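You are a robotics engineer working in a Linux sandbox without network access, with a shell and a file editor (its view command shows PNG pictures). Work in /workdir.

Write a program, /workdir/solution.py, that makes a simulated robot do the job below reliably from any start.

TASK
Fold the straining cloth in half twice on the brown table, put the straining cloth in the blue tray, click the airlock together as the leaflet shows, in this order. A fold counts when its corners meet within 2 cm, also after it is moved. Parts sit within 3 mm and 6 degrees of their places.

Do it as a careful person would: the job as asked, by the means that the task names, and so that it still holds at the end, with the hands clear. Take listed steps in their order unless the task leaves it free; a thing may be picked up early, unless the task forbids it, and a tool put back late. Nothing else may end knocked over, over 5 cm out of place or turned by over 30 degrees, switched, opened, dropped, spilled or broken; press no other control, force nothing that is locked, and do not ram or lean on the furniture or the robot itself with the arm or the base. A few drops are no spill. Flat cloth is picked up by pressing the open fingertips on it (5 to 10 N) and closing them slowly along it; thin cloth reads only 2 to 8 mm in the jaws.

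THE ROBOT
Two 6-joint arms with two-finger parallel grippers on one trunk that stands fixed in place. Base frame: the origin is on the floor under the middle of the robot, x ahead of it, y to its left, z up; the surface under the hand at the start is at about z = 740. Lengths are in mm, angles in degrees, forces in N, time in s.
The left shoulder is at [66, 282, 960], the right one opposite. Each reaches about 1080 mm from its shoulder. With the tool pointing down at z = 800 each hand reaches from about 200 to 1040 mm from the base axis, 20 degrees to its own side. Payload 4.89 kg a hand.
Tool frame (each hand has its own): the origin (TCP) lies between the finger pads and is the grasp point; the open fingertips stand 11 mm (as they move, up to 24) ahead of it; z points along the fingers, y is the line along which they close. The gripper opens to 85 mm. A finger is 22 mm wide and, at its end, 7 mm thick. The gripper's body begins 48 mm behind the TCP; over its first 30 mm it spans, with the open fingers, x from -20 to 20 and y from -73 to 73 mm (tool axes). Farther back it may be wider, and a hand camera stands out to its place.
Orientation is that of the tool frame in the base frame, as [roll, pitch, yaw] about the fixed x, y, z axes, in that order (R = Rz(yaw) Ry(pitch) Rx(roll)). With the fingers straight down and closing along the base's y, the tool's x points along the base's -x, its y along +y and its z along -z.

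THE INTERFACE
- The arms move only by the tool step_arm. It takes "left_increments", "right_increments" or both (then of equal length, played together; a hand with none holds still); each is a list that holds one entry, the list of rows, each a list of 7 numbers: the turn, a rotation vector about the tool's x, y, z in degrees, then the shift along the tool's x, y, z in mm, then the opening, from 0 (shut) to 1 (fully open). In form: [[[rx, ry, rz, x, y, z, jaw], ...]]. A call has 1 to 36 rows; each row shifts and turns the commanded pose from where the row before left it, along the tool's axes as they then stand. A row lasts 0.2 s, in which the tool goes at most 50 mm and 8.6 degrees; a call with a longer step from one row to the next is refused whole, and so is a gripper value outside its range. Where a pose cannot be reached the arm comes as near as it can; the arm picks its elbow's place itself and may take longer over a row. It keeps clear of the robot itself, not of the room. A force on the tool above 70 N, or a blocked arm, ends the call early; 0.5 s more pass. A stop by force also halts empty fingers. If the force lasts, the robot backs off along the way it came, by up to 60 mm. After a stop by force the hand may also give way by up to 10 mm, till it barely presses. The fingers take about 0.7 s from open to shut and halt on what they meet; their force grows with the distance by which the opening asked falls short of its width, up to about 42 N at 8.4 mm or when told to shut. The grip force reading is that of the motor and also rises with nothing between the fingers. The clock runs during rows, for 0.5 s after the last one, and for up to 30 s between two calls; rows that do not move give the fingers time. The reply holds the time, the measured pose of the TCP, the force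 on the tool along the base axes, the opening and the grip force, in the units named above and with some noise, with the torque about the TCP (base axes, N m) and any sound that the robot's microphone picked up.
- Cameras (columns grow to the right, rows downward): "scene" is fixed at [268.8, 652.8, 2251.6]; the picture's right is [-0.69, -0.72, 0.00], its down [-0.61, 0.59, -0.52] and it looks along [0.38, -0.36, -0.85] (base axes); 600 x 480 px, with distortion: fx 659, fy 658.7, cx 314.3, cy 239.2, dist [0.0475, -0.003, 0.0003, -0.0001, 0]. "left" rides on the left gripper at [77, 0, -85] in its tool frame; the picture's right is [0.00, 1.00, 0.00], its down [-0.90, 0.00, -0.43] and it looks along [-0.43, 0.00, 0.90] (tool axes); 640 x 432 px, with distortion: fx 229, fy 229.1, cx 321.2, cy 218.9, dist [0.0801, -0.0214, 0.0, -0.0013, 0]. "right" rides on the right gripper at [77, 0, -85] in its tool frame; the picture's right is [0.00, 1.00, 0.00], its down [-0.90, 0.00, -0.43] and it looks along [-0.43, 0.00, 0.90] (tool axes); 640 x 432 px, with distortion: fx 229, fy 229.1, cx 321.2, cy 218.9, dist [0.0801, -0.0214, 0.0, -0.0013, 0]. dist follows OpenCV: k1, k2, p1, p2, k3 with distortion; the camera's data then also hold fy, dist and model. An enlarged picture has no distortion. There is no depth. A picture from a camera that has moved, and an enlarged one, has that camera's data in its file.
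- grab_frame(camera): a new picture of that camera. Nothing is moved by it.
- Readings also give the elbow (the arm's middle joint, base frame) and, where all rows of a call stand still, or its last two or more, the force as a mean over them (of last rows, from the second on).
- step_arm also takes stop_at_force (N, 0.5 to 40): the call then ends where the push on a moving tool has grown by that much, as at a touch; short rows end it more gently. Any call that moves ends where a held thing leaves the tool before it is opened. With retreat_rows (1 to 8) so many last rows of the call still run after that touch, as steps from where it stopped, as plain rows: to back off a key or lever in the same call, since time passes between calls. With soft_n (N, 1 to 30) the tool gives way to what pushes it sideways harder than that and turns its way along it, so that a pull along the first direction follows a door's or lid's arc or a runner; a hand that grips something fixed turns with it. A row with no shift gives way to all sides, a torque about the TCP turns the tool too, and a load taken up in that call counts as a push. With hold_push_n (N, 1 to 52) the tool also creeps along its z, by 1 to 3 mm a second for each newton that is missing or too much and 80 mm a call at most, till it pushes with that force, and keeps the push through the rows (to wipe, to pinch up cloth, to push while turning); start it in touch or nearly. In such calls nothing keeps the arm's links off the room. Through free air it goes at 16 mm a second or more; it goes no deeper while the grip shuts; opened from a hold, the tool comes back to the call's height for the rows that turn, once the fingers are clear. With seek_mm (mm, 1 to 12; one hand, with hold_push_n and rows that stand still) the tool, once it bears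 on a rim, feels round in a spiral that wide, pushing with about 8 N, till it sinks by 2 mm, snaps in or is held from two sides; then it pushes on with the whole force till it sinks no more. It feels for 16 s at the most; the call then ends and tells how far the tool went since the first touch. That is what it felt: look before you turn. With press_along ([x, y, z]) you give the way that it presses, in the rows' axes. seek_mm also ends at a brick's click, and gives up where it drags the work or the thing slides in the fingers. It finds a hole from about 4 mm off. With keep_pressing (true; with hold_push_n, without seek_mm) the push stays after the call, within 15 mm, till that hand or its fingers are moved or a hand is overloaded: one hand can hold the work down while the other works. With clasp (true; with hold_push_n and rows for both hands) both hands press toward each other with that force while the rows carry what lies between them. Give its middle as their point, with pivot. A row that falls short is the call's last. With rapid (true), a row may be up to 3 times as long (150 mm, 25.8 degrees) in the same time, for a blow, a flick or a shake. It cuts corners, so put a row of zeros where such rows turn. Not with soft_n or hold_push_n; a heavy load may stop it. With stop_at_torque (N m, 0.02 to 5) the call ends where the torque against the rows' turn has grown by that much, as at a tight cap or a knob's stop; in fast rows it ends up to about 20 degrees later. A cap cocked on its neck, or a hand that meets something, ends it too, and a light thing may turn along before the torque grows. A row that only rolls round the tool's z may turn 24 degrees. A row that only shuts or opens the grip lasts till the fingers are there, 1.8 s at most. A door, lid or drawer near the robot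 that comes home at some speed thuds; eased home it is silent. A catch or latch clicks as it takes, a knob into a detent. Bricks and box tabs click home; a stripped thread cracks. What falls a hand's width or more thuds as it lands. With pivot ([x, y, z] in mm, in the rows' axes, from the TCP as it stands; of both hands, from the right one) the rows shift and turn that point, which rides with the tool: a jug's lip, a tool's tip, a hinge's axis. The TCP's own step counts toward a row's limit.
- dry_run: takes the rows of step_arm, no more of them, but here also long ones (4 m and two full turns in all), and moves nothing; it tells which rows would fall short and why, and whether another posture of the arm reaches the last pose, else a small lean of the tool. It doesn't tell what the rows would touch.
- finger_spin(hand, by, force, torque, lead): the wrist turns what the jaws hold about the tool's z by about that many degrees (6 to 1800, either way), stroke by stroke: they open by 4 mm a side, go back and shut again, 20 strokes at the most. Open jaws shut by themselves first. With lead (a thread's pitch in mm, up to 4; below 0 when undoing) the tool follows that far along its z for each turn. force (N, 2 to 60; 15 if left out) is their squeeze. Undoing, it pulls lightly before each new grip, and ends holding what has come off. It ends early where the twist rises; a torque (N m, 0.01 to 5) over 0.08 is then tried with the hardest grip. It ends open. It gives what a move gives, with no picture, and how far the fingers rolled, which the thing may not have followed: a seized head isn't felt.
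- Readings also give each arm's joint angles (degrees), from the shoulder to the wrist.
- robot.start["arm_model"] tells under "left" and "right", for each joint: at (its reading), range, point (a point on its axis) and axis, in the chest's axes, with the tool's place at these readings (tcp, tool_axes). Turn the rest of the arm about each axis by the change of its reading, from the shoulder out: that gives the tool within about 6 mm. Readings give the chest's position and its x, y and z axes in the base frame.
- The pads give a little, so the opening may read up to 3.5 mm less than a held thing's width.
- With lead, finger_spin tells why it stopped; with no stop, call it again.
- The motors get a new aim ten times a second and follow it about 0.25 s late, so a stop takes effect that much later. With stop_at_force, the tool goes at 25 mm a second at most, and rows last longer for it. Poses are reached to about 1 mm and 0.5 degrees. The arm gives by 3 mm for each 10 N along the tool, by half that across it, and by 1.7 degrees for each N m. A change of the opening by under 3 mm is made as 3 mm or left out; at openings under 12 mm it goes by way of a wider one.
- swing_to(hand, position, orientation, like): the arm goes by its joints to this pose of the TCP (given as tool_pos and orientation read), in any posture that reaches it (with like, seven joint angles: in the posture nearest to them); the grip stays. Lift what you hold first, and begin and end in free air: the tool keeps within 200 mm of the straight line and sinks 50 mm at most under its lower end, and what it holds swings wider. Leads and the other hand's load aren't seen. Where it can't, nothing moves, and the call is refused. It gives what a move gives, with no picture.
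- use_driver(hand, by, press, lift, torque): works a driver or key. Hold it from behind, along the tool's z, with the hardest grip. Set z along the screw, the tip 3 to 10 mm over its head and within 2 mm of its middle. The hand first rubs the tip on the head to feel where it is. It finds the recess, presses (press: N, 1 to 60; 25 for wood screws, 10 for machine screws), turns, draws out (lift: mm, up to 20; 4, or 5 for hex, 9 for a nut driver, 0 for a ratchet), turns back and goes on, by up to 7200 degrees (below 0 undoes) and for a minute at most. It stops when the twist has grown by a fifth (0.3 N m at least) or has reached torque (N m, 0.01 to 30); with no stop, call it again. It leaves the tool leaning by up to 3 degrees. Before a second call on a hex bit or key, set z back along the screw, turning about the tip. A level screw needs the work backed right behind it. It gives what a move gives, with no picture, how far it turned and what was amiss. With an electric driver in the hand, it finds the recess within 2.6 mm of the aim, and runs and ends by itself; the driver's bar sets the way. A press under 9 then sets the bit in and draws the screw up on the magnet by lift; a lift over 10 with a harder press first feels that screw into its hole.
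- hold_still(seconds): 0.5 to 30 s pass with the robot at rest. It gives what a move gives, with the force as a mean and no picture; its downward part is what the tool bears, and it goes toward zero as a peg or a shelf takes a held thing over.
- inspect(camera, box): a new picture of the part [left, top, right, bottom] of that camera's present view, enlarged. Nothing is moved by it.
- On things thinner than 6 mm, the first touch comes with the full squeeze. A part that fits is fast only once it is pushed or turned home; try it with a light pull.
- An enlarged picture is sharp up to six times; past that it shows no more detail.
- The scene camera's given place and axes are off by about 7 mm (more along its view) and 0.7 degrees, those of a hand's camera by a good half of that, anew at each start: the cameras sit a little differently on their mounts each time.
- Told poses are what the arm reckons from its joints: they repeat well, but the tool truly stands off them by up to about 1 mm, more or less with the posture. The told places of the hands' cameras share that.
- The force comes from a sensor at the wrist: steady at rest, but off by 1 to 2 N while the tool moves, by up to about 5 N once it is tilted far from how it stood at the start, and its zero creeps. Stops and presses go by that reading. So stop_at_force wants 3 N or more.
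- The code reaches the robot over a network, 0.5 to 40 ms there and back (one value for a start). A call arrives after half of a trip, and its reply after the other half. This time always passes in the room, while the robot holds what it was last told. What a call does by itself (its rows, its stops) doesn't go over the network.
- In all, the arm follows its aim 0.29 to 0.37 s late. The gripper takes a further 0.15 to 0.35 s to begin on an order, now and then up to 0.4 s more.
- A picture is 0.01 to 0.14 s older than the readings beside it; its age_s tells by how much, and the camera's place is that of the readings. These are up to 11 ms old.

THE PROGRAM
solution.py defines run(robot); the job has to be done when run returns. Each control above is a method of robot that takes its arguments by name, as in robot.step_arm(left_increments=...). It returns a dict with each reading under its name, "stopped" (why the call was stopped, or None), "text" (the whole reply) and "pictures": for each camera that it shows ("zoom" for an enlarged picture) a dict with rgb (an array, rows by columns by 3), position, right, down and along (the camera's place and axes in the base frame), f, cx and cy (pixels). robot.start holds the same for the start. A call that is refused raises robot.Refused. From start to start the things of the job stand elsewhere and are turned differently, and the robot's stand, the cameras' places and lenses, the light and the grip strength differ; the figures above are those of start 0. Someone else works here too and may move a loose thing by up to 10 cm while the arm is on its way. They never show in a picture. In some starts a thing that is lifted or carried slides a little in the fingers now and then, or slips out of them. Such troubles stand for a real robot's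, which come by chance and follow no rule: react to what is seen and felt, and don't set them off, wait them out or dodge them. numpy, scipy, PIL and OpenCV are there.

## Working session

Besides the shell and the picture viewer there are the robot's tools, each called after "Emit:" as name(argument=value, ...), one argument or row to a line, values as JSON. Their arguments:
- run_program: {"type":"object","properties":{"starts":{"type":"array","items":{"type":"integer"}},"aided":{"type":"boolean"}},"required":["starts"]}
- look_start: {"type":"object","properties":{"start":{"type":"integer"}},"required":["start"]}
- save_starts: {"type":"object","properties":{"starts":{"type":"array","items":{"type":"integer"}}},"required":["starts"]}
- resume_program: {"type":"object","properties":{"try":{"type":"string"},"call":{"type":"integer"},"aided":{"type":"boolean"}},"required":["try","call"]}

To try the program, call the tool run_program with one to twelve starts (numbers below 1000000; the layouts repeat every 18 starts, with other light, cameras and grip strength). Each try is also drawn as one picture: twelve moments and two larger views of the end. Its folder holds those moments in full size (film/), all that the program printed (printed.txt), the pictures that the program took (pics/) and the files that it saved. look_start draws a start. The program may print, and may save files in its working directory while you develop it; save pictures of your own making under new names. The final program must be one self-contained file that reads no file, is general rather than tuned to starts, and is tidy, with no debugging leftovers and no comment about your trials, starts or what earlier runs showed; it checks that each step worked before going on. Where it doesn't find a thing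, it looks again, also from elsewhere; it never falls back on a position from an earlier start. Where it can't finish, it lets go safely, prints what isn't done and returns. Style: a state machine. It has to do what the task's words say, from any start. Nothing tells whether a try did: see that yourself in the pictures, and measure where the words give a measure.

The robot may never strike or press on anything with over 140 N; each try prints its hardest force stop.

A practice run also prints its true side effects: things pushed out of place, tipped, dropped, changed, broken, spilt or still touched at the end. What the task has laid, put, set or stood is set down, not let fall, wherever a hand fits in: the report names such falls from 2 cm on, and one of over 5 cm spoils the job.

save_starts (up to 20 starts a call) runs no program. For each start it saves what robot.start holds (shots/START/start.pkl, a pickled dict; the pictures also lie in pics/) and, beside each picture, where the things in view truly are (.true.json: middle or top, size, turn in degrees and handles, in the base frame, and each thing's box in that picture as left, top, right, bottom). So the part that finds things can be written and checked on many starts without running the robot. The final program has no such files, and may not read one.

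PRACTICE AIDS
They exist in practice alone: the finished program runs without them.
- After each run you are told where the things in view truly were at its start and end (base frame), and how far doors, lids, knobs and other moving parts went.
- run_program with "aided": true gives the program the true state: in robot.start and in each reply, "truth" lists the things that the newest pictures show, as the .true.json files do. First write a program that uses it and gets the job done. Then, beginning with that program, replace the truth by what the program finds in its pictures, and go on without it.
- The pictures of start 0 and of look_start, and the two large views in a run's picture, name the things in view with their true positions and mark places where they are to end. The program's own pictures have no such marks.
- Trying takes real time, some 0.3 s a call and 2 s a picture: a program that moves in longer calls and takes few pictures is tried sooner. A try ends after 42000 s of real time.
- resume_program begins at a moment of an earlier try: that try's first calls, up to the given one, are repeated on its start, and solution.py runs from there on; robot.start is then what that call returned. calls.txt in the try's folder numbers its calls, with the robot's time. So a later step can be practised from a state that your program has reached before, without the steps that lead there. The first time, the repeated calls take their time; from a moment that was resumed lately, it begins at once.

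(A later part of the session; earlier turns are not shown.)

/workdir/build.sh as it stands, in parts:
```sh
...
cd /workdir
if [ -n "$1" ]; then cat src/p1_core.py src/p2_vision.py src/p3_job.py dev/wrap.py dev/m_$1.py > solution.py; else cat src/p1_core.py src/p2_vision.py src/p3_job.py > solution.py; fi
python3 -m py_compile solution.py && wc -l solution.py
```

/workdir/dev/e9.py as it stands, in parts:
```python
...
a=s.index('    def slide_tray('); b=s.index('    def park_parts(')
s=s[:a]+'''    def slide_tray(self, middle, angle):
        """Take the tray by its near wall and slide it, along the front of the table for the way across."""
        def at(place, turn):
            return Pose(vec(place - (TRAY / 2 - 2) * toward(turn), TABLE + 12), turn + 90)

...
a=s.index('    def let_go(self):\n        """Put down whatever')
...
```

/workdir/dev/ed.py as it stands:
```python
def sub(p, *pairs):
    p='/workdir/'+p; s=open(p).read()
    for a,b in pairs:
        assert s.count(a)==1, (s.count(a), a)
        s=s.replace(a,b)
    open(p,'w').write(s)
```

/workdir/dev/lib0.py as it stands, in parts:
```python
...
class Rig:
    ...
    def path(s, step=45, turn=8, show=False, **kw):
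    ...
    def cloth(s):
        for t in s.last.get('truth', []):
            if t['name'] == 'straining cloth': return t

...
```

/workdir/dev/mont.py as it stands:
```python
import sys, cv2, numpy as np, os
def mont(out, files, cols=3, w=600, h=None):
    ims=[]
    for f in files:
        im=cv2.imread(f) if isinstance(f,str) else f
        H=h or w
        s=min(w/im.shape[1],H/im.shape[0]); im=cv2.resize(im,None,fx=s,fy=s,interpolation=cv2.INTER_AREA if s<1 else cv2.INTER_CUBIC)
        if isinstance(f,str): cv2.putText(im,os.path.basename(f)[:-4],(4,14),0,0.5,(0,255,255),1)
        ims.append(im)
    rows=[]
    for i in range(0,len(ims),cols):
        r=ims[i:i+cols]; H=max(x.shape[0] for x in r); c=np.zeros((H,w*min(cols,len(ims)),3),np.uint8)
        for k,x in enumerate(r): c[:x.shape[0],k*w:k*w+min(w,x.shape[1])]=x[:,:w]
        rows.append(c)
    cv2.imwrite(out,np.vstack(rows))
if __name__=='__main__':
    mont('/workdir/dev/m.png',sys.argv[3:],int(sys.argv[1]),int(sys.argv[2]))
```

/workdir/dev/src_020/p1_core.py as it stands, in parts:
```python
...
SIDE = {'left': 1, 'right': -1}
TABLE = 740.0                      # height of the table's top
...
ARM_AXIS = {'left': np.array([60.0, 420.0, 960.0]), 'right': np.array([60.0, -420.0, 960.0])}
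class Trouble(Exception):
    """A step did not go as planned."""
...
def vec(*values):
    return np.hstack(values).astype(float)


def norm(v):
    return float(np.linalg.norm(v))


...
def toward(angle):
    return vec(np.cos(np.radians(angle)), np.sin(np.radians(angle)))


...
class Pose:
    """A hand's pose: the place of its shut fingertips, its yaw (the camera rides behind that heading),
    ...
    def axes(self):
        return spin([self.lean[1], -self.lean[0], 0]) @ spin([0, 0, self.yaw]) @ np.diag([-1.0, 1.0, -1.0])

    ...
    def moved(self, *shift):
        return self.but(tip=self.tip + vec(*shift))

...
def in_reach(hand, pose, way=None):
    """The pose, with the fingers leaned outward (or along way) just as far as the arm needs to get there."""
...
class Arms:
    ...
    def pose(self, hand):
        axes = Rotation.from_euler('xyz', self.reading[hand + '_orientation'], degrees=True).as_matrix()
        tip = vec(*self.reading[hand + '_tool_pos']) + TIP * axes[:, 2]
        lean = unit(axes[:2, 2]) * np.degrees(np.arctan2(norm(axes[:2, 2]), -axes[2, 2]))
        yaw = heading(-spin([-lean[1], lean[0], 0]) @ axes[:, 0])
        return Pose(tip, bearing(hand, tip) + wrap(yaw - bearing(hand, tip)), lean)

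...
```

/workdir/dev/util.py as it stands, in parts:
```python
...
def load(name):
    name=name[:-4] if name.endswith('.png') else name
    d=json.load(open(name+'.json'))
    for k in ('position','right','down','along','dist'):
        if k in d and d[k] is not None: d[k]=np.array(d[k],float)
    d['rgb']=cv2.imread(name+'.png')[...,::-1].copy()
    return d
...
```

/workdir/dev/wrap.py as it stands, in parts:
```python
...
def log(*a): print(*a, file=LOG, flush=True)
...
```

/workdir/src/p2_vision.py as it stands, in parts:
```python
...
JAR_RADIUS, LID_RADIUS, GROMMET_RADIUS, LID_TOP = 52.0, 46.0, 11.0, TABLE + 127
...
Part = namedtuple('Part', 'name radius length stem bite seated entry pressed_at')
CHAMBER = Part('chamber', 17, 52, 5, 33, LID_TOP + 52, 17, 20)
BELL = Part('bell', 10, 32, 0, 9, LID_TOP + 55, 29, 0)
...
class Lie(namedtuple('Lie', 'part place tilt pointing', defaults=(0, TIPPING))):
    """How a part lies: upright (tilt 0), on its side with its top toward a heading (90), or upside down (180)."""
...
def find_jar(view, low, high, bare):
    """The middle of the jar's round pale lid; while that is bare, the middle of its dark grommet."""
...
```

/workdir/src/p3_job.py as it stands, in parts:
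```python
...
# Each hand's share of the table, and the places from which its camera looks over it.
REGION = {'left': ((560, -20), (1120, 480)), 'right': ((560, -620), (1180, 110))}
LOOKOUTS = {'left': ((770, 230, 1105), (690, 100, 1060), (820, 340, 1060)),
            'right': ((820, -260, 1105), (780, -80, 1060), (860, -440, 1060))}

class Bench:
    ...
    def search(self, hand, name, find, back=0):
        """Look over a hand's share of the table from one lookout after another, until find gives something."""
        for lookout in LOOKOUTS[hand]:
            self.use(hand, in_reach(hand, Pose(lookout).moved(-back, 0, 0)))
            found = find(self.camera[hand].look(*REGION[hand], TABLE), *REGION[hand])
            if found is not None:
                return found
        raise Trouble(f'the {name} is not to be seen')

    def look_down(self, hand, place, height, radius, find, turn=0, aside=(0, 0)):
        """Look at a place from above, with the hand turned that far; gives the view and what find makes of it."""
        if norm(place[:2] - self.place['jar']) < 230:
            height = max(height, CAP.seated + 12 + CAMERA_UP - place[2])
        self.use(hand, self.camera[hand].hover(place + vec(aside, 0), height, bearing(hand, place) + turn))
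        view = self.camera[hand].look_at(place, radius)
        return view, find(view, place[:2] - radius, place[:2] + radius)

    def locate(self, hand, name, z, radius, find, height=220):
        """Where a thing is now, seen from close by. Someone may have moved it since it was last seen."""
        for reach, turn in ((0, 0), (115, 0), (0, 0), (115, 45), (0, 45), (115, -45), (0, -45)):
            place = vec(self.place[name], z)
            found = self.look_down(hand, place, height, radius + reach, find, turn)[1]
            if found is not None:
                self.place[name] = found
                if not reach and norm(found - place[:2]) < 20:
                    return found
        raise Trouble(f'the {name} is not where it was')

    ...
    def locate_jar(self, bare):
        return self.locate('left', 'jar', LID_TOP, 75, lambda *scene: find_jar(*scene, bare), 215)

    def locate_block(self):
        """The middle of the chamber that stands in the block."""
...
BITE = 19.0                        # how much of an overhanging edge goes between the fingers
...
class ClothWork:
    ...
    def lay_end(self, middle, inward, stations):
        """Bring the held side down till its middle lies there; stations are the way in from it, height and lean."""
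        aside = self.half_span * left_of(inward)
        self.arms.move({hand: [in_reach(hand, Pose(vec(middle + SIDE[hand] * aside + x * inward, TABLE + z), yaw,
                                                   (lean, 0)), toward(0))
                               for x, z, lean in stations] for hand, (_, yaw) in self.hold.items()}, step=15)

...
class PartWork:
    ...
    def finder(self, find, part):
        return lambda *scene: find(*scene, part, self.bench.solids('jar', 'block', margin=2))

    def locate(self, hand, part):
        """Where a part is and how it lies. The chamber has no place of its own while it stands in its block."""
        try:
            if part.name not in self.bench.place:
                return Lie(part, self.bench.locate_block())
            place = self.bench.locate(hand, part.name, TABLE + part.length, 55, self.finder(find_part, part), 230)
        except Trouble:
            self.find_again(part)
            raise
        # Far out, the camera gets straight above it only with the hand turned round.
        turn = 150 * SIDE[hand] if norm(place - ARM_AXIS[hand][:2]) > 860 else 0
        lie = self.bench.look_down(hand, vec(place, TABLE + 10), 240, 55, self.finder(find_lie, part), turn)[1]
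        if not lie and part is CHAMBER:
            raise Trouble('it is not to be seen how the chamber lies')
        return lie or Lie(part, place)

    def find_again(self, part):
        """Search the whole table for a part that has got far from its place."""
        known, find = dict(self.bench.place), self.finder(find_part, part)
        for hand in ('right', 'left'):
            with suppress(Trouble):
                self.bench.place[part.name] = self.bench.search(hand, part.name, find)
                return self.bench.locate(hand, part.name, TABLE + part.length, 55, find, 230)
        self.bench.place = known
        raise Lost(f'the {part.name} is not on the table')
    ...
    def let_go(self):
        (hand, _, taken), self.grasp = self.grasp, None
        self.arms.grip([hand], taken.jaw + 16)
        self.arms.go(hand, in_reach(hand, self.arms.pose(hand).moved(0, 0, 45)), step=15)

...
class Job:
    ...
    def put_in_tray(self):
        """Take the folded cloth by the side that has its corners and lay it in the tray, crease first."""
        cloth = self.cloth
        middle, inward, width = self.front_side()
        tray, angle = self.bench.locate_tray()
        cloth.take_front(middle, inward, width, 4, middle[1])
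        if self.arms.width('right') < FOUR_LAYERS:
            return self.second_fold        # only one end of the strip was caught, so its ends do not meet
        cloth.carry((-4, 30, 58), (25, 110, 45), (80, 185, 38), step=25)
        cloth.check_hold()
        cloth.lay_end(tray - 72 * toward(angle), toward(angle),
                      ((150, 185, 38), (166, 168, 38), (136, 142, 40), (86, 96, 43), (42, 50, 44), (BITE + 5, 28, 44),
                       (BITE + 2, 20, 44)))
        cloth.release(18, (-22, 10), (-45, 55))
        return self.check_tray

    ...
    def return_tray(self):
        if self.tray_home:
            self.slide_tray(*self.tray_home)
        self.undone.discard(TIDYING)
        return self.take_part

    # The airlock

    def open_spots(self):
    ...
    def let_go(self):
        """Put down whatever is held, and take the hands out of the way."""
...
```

```bash
cd /workdir && python3 - <<'EOF'
import sys; sys.path.insert(0,'dev')
from ed import sub
sub('src/p3_job.py',
("""REGION = {'left': ((560, -20), (1120, 480)), 'right': ((560, -620), (1180, 110))}
LOOKOUTS = {'left': ((770, 230, 1105), (690, 100, 1060), (820, 340, 1060)),
            'right': ((820, -260, 1105), (780, -80, 1060), (860, -440, 1060))}""",
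"""REGION = {'left': ((560, -20), (1140, 570)), 'right': ((560, -620), (1180, 110))}
LOOKOUTS = {'left': (Pose((770, 230, 1105)), Pose((690, 100, 1060)), Pose((820, 340, 1060)),
                     Pose((920, 430, 1000), 150), Pose((900, 130, 1000), 130)),
            'right': (Pose((820, -260, 1105)), Pose((780, -80, 1060)), Pose((860, -440, 1060)))}"""),
("in_reach(hand, Pose(lookout).moved(-back, 0, 0))","in_reach(hand, lookout.moved(-back, 0, 0))"),
("""    def locate(self, hand, name, z, radius, find, height=220):""","""    def locate(self, hand, name, z, radius, find, height, turn=0):"""),
("""        for reach, turn in ((0, 0), (115, 0), (0, 0), (115, 45), (0, 45), (115, -45), (0, -45)):""",
 """        for reach, turn in ((0, turn), (115, turn), (0, turn), (115, 45), (0, 45), (115, -45), (0, -45)):"""),
("""        return self.locate('left', 'jar', LID_TOP, 75, lambda *scene: find_jar(*scene, bare), 215)""",
 """        \"\"\"The hand is turned so that what it holds hangs over the open table beside the jar.\"\"\"
        return self.locate('left', 'jar', LID_TOP, 75, lambda *scene: find_jar(*scene, bare), 215, -90)"""),
("""    def locate(self, hand, part):
        \"\"\"Where a part is and how it lies. The chamber has no place of its own while it stands in its block.\"\"\"
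        try:
            if part.name not in self.bench.place:
                return Lie(part, self.bench.locate_block())
            place = self.bench.locate(hand, part.name, TABLE + part.length, 55, self.finder(find_part, part), 230)
        except Trouble:
            self.find_again(part)
            raise
        # Far out, the camera gets straight above it only with the hand turned round.
        turn = 150 * SIDE[hand] if norm(place - ARM_AXIS[hand][:2]) > 860 else 0
        lie = self.bench.look_down(hand, vec(place, TABLE + 10), 240, 55, self.finder(find_lie, part), turn)[1]
        if not lie and part is CHAMBER:
            raise Trouble('it is not to be seen how the chamber lies')
        return lie or Lie(part, place)

    def find_again(self, part):
        \"\"\"Search the whole table for a part that has got far from its place.\"\"\"
        known, find = dict(self.bench.place), self.finder(find_part, part)
        for hand in ('right', 'left'):
            with suppress(Trouble):
                self.bench.place[part.name] = self.bench.search(hand, part.name, find)
                return self.bench.locate(hand, part.name, TABLE + part.length, 55, find, 230)
""","""    def look_closely(self, hand, part):
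        \"\"\"How a part lies near its last place. Far out, the camera gets above it only with the hand turned round.\"\"\"
        bench, z = self.bench, TABLE + 10
        turn = 150 * SIDE[hand] * (norm(bench.place[part.name] - ARM_AXIS[hand][:2]) > 860)
        place = bench.locate(hand, part.name, z, 55, self.finder(find_part, part), 240, turn)
        lie = bench.look_down(hand, vec(place, z), 240, 55, self.finder(find_lie, part), turn)[1]
        if not lie and part is CHAMBER:
            raise Trouble('it is not to be seen how the chamber lies')
        return lie or Lie(part, place)

    def locate(self, hand, part):
        \"\"\"Where a part is and how it lies. The chamber has no place of its own while it stands in its block.\"\"\"
        try:
            return self.look_closely(hand, part) if part.name in self.bench.place else Lie(part, self.bench.locate_block())
        except Trouble:
            self.find_again(part)
            raise

    def find_again(self, part):
        \"\"\"Search the whole table for a part that has got far from its place.\"\"\"
        known = dict(self.bench.place)
        for hand in ('right', 'left'):
            with suppress(Trouble):
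                self.bench.place[part.name] = self.bench.search(hand, part.name, self.finder(find_part, part))
                return self.look_closely(hand, part)
"""),
("""            return self.take_part
        self.parts.let_go()
        return self.press_part""","""            return self.take_part
        self.bench.place['jar'] = jar + (self.arms.pose('left').tip - home.tip)[:2]
        self.parts.let_go()
        return self.press_part"""),
)
sub('src/p2_vision.py',("LID_TOP + 52, 17, 20)","LID_TOP + 52, 17, 23)"))
EOF
./build.sh full && python3 dev/mock2.py 0 9 4; python3 - <<'EOF'
exec(open('/workdir/src/p1_core.py').read()+open('/workdir/src/p2_vision.py').read()+open('/workdir/src/p3_job.py').read())
for l in LOOKOUTS['left']:
    p=in_reach('left',l); print(p.lean.round(), (p.tip+p.axes@vec(77,0,-109)).round(), (p.axes@vec(-.43,0,.9)).round(2))
EOF
python3 dev/s_fold.py '019_*' 2>&1 | cut -c1-220 | head -40; cat dev/s_fold.py
```

```text
1660 solution.py
--- 0
done
P0.22 P0.42 E0.82 P0.82 F0.96 turn[320, 320] seco[320, 320] put_[460] retu[460] rt=8
sim time 587
--- 9
done
P0.22 P0.42 E0.82 P0.82 F0.96 turn[320, 320] seco[320, 320] put_[460] retu[460] rt=7
sim time 585
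--- 4
done
P0.22 P0.42 E0.82 P0.82 F0.96 turn[320, 320] seco[320, 320] put_[460] retu[460] rt=7
sim time 583
[0. 0.] [ 693.  230. 1214.] [ 0.43  0.   -0.9 ]
[0. 0.] [ 613.  100. 1169.] [ 0.43  0.   -0.9 ]
[0. 0.] [ 743.  340. 1169.] [ 0.43  0.   -0.9 ]
[2. 0.] [ 983.  391. 1111.] [-0.34  0.22 -0.91]
[ 8. -3.] [ 935.   76. 1117.] [-0.15  0.29 -0.94]
306 1 bite 13 z25 land -19 err(  4, -1, 1) low  0, 0 | bite 13 z25 land -18 err(  6, -1, 0) low  0,-1
306 2 bite 12 z26 land -22 err(  1,  4, 2) low  0, 1 | bite 12 z25 land -22 err(  1, -0, 1) low  0, 1
307 1 bite 16 z28 land -24 err( -2, -3, 0) low  0, 0 | bite 17 z28 land -23 err(  3, -3, 0) low -1,-1
307 2 bite 13 z24 land -21 err(  0,  2, 1) low -1, 1 | bite 11 z24 land -19 err(  2, -2, 2) low -1, 1
308 1 bite 13 z25 land -17 err(  7, -1, 3) low -1, 0 | bite 14 z25 land -17 err(  8, -3, 0) low  0, 0
308 2 bite 13 z25 land -19 err(  2, 12, 7) low  0, 0 | bite 15 z27 land -22 err( -2,  6, 7) low  0, 0
309 1 bite 17 z28 land -25 err( -2, -2, 1) low  0, 0 | bite 17 z28 land -22 err(  4, -3, 1) low -1, 0
309 2 bite 13 z25 land -21 err(  2,  2, 2) low -1, 1 | bite 12 z25 land -18 err(  5, -2, 2) low -1, 1
310 1 bite  7 z18 land -33 err( -8,-24, 3) low  0, 0 | bite 18 z30 land -24 err(  0,  3, 1) low  0,-1
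310 2 bite 15 z26 land -23 err(  0,  4, 2) low  0, 0 | bite 10 z22 land -15 err(  8, -0, 6) low  0, 0
311 1 bite 14 z24 land -20 err(  5,  0, 1) low  0, 0 | bite 12 z24 land -17 err(  4, -1, 0) low  0, 0
311 1 bite 15 z25 land -18 err(  5,  2, 0) low  0, 0 | bite 14 z25 land -19 err(  4, -1, 1) low  0, 0
311 1 bite 14 z24 land -19 err(  6,  0, 1) low  0, 0 | bite 15 z26 land -22 err(  7,  1, 1) low -7, 0
311 1 bite 14 z24 land -17 err(  8, -1, 1) low  0,-1 | bite 15 z27 land -20 err(  3,  0, 1) low  0, 0
312 1 bite 12 z23 land -19 err(  6, -2, 1) low  0, 0 | bite 14 z25 land -18 err(  6,  0, 0) low  0, 0
312 2 bite 14 z26 land -20 err(  1,  6, 2) low  0, 1 | bite 13 z25 land -22 err( -1,  2, 1) low  0, 1
313 1 bite 17 z29 land -25 err( -5, -6, 0) low  0, 0 | bite 16 z27 land -21 err(  3, -1, 0) low  0, 0
313 2 bite 13 z25 land -21 err( -0,  4, 1) low  0, 0 | bite 12 z25 land -18 err(  2, -2, 3) low  0, 0
314 1 bite 14 z26 land -20 err(  3,  1, 0) low  0, 0 | bite 15 z26 land -21 err(  4,  0, 1) low -1, 0
314 2 bite 16 z28 land -24 err( -2,  5, 3) low  0, 0 | bite 15 z26 land -23 err( -1,  2, 2) low  0, 0
315 1 bite 14 z25 land -18 err(  7,  4, 0) low  0, 0 | bite 17 z27 land -29 err(  4,  4, 3) low  0,-10
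315 2 bite 16 z28 land -24 err( -2,  5, 1) low -1, 0 | bite 13 z25 land -21 err(  2, -1, 0) low -1, 0
316 1 bite 13 z25 land -21 err(  3,  1, 2) low  0, 0 | bite 17 z28 land -22 err(  2,  1, 1) low  0, 0
316 2 bite 15 z28 land -21 err(  2,  4, 6) low  0, 0 | bite 13 z26 land -20 err(  2,  2, 2) low  0, 0
317 1 bite 13 z25 land -22 err(  4, -3, 6) low -1, 0 | bite 14 z25 land -20 err(  8,  1, 1) low -3,-1
317 2 bite 13 z26 land -21 err(  0,  4, 6) low  0, 0 | bite 14 z25 land -23 err( -2,  2, 1) low  0, 0
import sys,re,glob,json,numpy as np
for run in sorted(glob.glob('/workdir/runs/'+sys.argv[1])):
    L=open(run+'/log.txt').read()
    for m in re.finditer(r'see_corners (\[\[.*?\]\]) L(\d+) true (\[\[.*?\]\]).*?lay_end  t\d+ l\((\d+),(\S+),\S+\).*? r\((\d+),(\S+?),.*?peek laid (\[\[.*?\]\]).*?true (\[\[.*?\]\])',L,re.S):
        seen,up,laid,end=[np.array(json.loads(m.group(i))) for i in (1,3,8,9)]
        held=[i for i in range(4) if up[i,2]>790]; low=[i for i in range(4) if i not in held]
        two=int(m.group(2))<250; out=[]
        for i in sorted(held,key=lambda i:-up[i,1]):
            j=min(low,key=lambda j:abs(up[j,1]-up[i,1])); tip=int(m.group(6 if two or up[i,1]<up[held,1].mean() else 4))
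            e=end[i]-(end[low].mean(0) if two else end[j])
            out.append(f"bite{tip-laid[i,0]:3d} z{laid[i,2]-740:2d} land{end[i,0]-tip:4d} err({e[0]:3.0f},{e[1]:3.0f},{end[i,2]-741:2d}) low{laid[j,0]-up[j,0]:3d},{end[j,0]-laid[j,0]:2d}")
        print(run[-3:],'2' if two else '1',' | '.join(out))
```

```bash
cd /workdir && cat > dev/s_tray.py <<'EOF'
import sys,re,glob,json,numpy as np
def rel(k,order=None):
    k=np.array(k,float); m=k.mean(0); return ' '.join(f'({a-m[0]:3.0f},{b-m[1]:3.0f},{c-740:2.0f})' for a,b,c in k)+f' g{np.linalg.norm(k[:,None]-k[None],axis=2).max():.0f}'
for run in sorted(glob.glob('/workdir/runs/'+sys.argv[1])):
    L=open(run+'/log.txt').read(); i=L.rfind('== put_in_tray')
    if i<0: continue
    pre=json.loads(re.findall(r'true (\[\[.*?\]\]) gaps',L[:i])[-1]); R=L[i:]
    taken=json.loads(re.search(r'peek taken (\[\[.*?\]\])',R).group(1)); laid=json.loads(re.search(r'peek laid (\[\[.*?\]\])',R).group(1))
    fs=[f for f in sorted(glob.glob(run+'/*.json')) if 'return_tray' in f or 'hand_over' in f]
    end={t['name']:t for t in json.load(open(fs[-1]))['truth']}['straining cloth']['own_corners']
    o=np.argsort([p[2] for p in pre],kind='stable'); P=lambda k: rel(np.array(k)[o])
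    print(run[-3:],'pre  ',P(pre),'| taken',P(taken)); print('    laid ',P(laid),'| end  ',P(end))
EOF
python3 dev/s_tray.py '019_*'; python3 dev/mont.py 4 320 $(for s in 306 308 313 315; do ls runs/019_start$s/p*put_in_tray*_r.png | tail -2;  ls runs/019_start$s/p*put_in_tray*laid_l.png | tail -1; ls runs/019_start$s/*check_tray_r.png | tail -1; done)
```

```text
306 pre   ( -2, -1, 1) (  0, -1, 2) (  0, -0, 2) (  0,  3, 3) g5 | taken ( -1, -0,12) (  1, -1,12) (  0, -0,12) (  0,  2,13) g3
    laid  ( -1,  0,30) (  1, -2,29) ( -0,  0,29) (  1,  2,30) g4 | end   ( -6, -1, 5) (  5, -1, 6) ( -4, -0, 6) (  4,  3, 7) g11
307 pre   ( -2, -1, 1) ( -0,  2, 2) (  1,  0, 2) (  2, -2, 3) g5 | taken ( -1, -0,13) ( -1,  2,14) (  1,  0,13) (  0, -2,14) g3
    laid  ( -1, -1,32) ( -0,  2,33) (  1,  0,31) (  1, -2,32) g4 | end   ( -6, -1, 5) (  2,  2, 7) ( -1,  1, 6) (  4, -1, 7) g10
308 pre   ( -2, -4, 1) (  2, -5, 1) ( -2,  1, 8) (  2,  8, 8) g15 | taken ( -0, -4,12) (  2, -4,12) ( -2,  0,15) (  2,  8,13) g12
    laid  ( -0, -3,31) (  0, -5,30) ( -2,  0,33) (  2,  7,31) g12 | end   ( -5, -4, 5) ( -1, -4, 6) (  1,  0, 8) (  5,  8, 9) g15
309 pre   ( -4, -1, 1) (  0,  0, 2) (  3, -2, 3) (  0,  2, 3) g7 | taken ( -3,  0,12) (  0,  0,11) (  2, -2,11) (  0,  1,11) g5
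    laid  ( -2,  0,32) (  0,  0,30) (  2, -2,29) (  0,  2,30) g6 | end   ( -8,  1, 5) ( -5,  1, 6) (  7, -3, 7) (  6,  0, 7) g16
310 pre   ( -3, -1, 1) ( -2, -0, 2) ( -2,  3, 3) (  6, -1, 7) g11 | taken ( -2,  0,12) ( -2, -1,13) ( -2,  2,13) (  4, -2,11) g7
    laid  ( -2, -0,30) ( -2, -0,30) ( -0,  2,31) (  4, -2,27) g7 | end   ( -7, -2, 5) ( -5,  0, 6) (  2,  2, 7) (  9, -2,10) g17
312 pre   ( -2, -2, 1) ( -1, -0, 2) (  2, -1, 2) (  1,  4, 3) g7 | taken ( -2, -2,12) ( -0,  0,13) (  2, -1,12) (  0,  3,13) g5
    laid  ( -2, -1,30) ( -0, -0,30) (  2, -1,28) (  0,  3,30) g5 | end   ( -4, -2, 5) (  0,  0, 6) (  2, -2, 6) (  2,  4, 7) g9
313 pre   (  1, -1, 1) ( -2,  0, 1) ( -1,  3, 2) (  2, -2, 4) g6 | taken (  1, -2,11) ( -1,  2,11) ( -0,  2,12) (  1, -2,11) g5
    laid  (  0, -1,28) ( -2,  1,29) ( -0,  3,30) (  2, -3,28) g7 | end   (  1, -2, 5) ( -0,  2, 5) ( -1,  2, 6) (  1, -2, 8) g5
314 pre   (  1, -2, 1) (  1, -2, 2) ( -0,  0, 3) ( -1,  3, 4) g6 | taken (  2, -2,10) (  0, -2,11) ( -0,  0,12) ( -2,  4,13) g7
    laid  (  1, -1,29) ( -0, -2,30) ( -0,  0,32) ( -0,  3,32) g5 | end   (  1, -1, 5) ( -1, -2, 6) ( -0,  1, 7) (  1,  3, 8) g6
315 pre   (  2, -2, 1) ( -4,  1, 1) (  4, -3, 1) ( -2,  4, 2) g9 | taken (  1, -2,11) ( -2,  1,12) (  4, -3, 8) ( -2,  3,13) g10
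    laid  (  0, -2,29) ( -3,  1,32) (  3, -2,25) ( -1,  3,32) g10 | end   (  6, -2, 6) ( -7,  2, 5) ( -1, -2, 5) (  3,  3, 8) g14
316 pre   ( -2, -3, 1) ( -0,  0, 2) (  2,  0, 3) (  0,  2, 7) g8 | taken ( -1, -2,10) ( -1,  0,10) (  1,  0,10) (  0,  0,11) g3
    laid  ( -1, -2,31) ( -1,  0,31) (  1,  0,31) (  1,  1,31) g4 | end   ( -4, -2, 5) ( -4, -0, 5) (  4,  1, 7) (  4,  2, 9) g9
317 pre   (  2, -2, 1) ( -1, -0, 1) ( -1,  0, 2) (  1,  2, 7) g8 | taken (  1, -2,11) (  0, -0,11) ( -2,  0,13) (  0,  2,13) g5
    laid  (  0, -2,29) ( -0, -0,29) ( -0,  0,31) (  0,  2,30) g5 | end   ( -1, -3, 5) ( -5, -1, 5) (  2,  1, 6) (  5,  2,11) g12
```

View /workdir/dev/m.png

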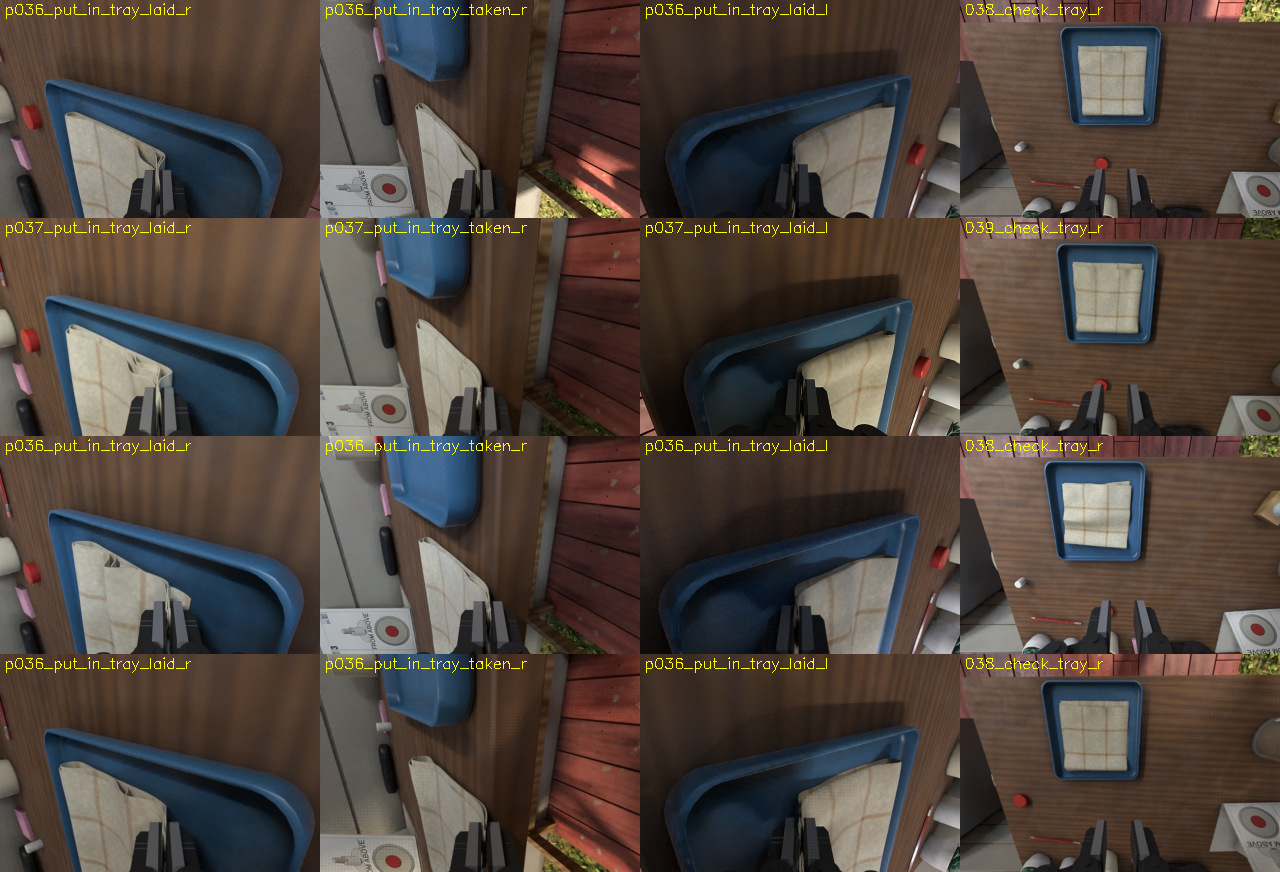

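```bash
cd /workdir && cat > dev/s_tray2.py <<'EOF'
import sys,re,glob,json,numpy as np
for run in sorted(glob.glob('/workdir/runs/'+sys.argv[1])):
    L=open(run+'/log.txt').read(); i=L.rfind('== put_in_tray')
    if i<0: continue
    pre=json.loads(re.findall(r'true (\[\[.*?\]\]) gaps',L[:i])[-1]); R=L[i:]; o=np.argsort([p[2] for p in pre],kind='stable')
    box=re.findall(r'box \[(\S+), (\S+)\] a(\S+) (\d+)x(\d+)',L[:i])[-1]; far=float(box[0])+(int(box[3]) if abs(int(box[2]))<45 else int(box[4]))/2
    laid=np.array(json.loads(re.search(r'peek laid (\[\[.*?\]\])',R).group(1)))[o]; tray=json.loads(re.search(r'locate_tray (\[.*?\])',R).group(1))
    f=[f for f in sorted(glob.glob(run+'/*.json')) if 'check_tray' in f][-1]; c={t['name']:t for t in json.load(open(f))['truth']}['straining cloth']; end=np.array(c['own_corners'])[o]
    print(run[-3:],'pre len',(far-np.array(pre)[o,0]).round(),'laid x',(laid[:,0]-tray[0]).round(),'end x',(end[:,0]-tray[0]).round(),'moved',(end-laid)[:,0].round(),'centre',round(c['centre'][0]-tray[0]),c.get('size'))
EOF
python3 dev/s_tray2.py '019_*'
```

```text
306 pre len [172. 170. 170. 170.] laid x [-62. -60. -60. -60.] end x [-80. -68. -78. -68.] moved [-18.  -8. -17.  -9.] centre 8 None
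307 pre len [168. 166. 165. 164.] laid x [-66. -66. -64. -64.] end x [-86. -78. -80. -74.] moved [-19. -12. -16. -10.] centre 4 None
308 pre len [170. 167. 170. 167.] laid x [-62. -61. -63. -60.] end x [-82. -78. -76. -71.] moved [-20. -17. -13. -11.] centre 4 None
309 pre len [168. 164. 161. 164.] laid x [-62. -60. -58. -60.] end x [-84. -82. -70. -70.] moved [-23. -22. -12. -11.] centre 6 None
310 pre len [171. 170. 170. 162.] laid x [-61. -61. -60. -56.] end x [-80. -78. -71. -64.] moved [-19. -17. -11.  -8.] centre 6 None
312 pre len [167. 166. 163. 164.] laid x [-62. -60. -58. -60.] end x [-106. -100.  -98.  -98.] moved [-44. -39. -40. -38.] centre -10 None
313 pre len [161. 164. 163. 160.] laid x [-60. -62. -60. -58.] end x [-74. -74. -74. -74.] moved [-14. -12. -14. -15.] centre -2 None
314 pre len [167. 167. 168. 169.] laid x [-61. -62. -62. -62.] end x [-72. -74. -73. -71.] moved [-11. -12. -11.  -9.] centre 8 None
315 pre len [172. 177. 170. 175.] laid x [-60. -63. -57. -61.] end x [-67. -80. -74. -69.] moved [ -7. -17. -17.  -8.] centre 7 None
316 pre len [167. 166. 164. 165.] laid x [-62. -62. -60. -60.] end x [-74. -76. -66. -68.] moved [-13. -14.  -7.  -8.] centre 8 None
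317 pre len [165. 168. 168. 166.] laid x [-60. -60. -60. -60.] end x [-74. -78. -72. -70.] moved [-15. -18. -11. -10.] centre 6 None
```

```bash
cd /workdir && python3 - <<'EOF'
import sys; sys.path.insert(0,'dev')
from ed import sub
sub('src/p3_job.py',
("""        cloth.lay_end(tray - 72 * toward(angle), toward(angle),
                      ((150, 185, 38), (166, 168, 38), (136, 142, 40), (86, 96, 43), (42, 50, 44), (BITE + 5, 28, 44),
                       (BITE + 2, 20, 44)))""",
"""        # The crease lands a little too far in, so that the last pull draws all layers straight.
        cloth.lay_end(tray - 80 * toward(angle), toward(angle),
                      ((164, 185, 38), (182, 168, 38), (152, 142, 40), (102, 96, 43), (56, 50, 44), (BITE + 14, 26, 44),
                       (BITE + 2, 20, 44)))"""))
EOF
./build.sh full && python3 dev/mock2.py 0 5
```

```text
1661 solution.py
--- 0
done
P0.22 P0.42 E0.82 P0.82 F0.96 turn[320, 320] seco[320, 320] put_[460] retu[460] rt=9
sim time 588
--- 5
done
P0.22 P0.42 E0.82 P0.82 F0.96 turn[320, 320] seco[320, 320] put_[460] retu[460] rt=6
sim time 587
```

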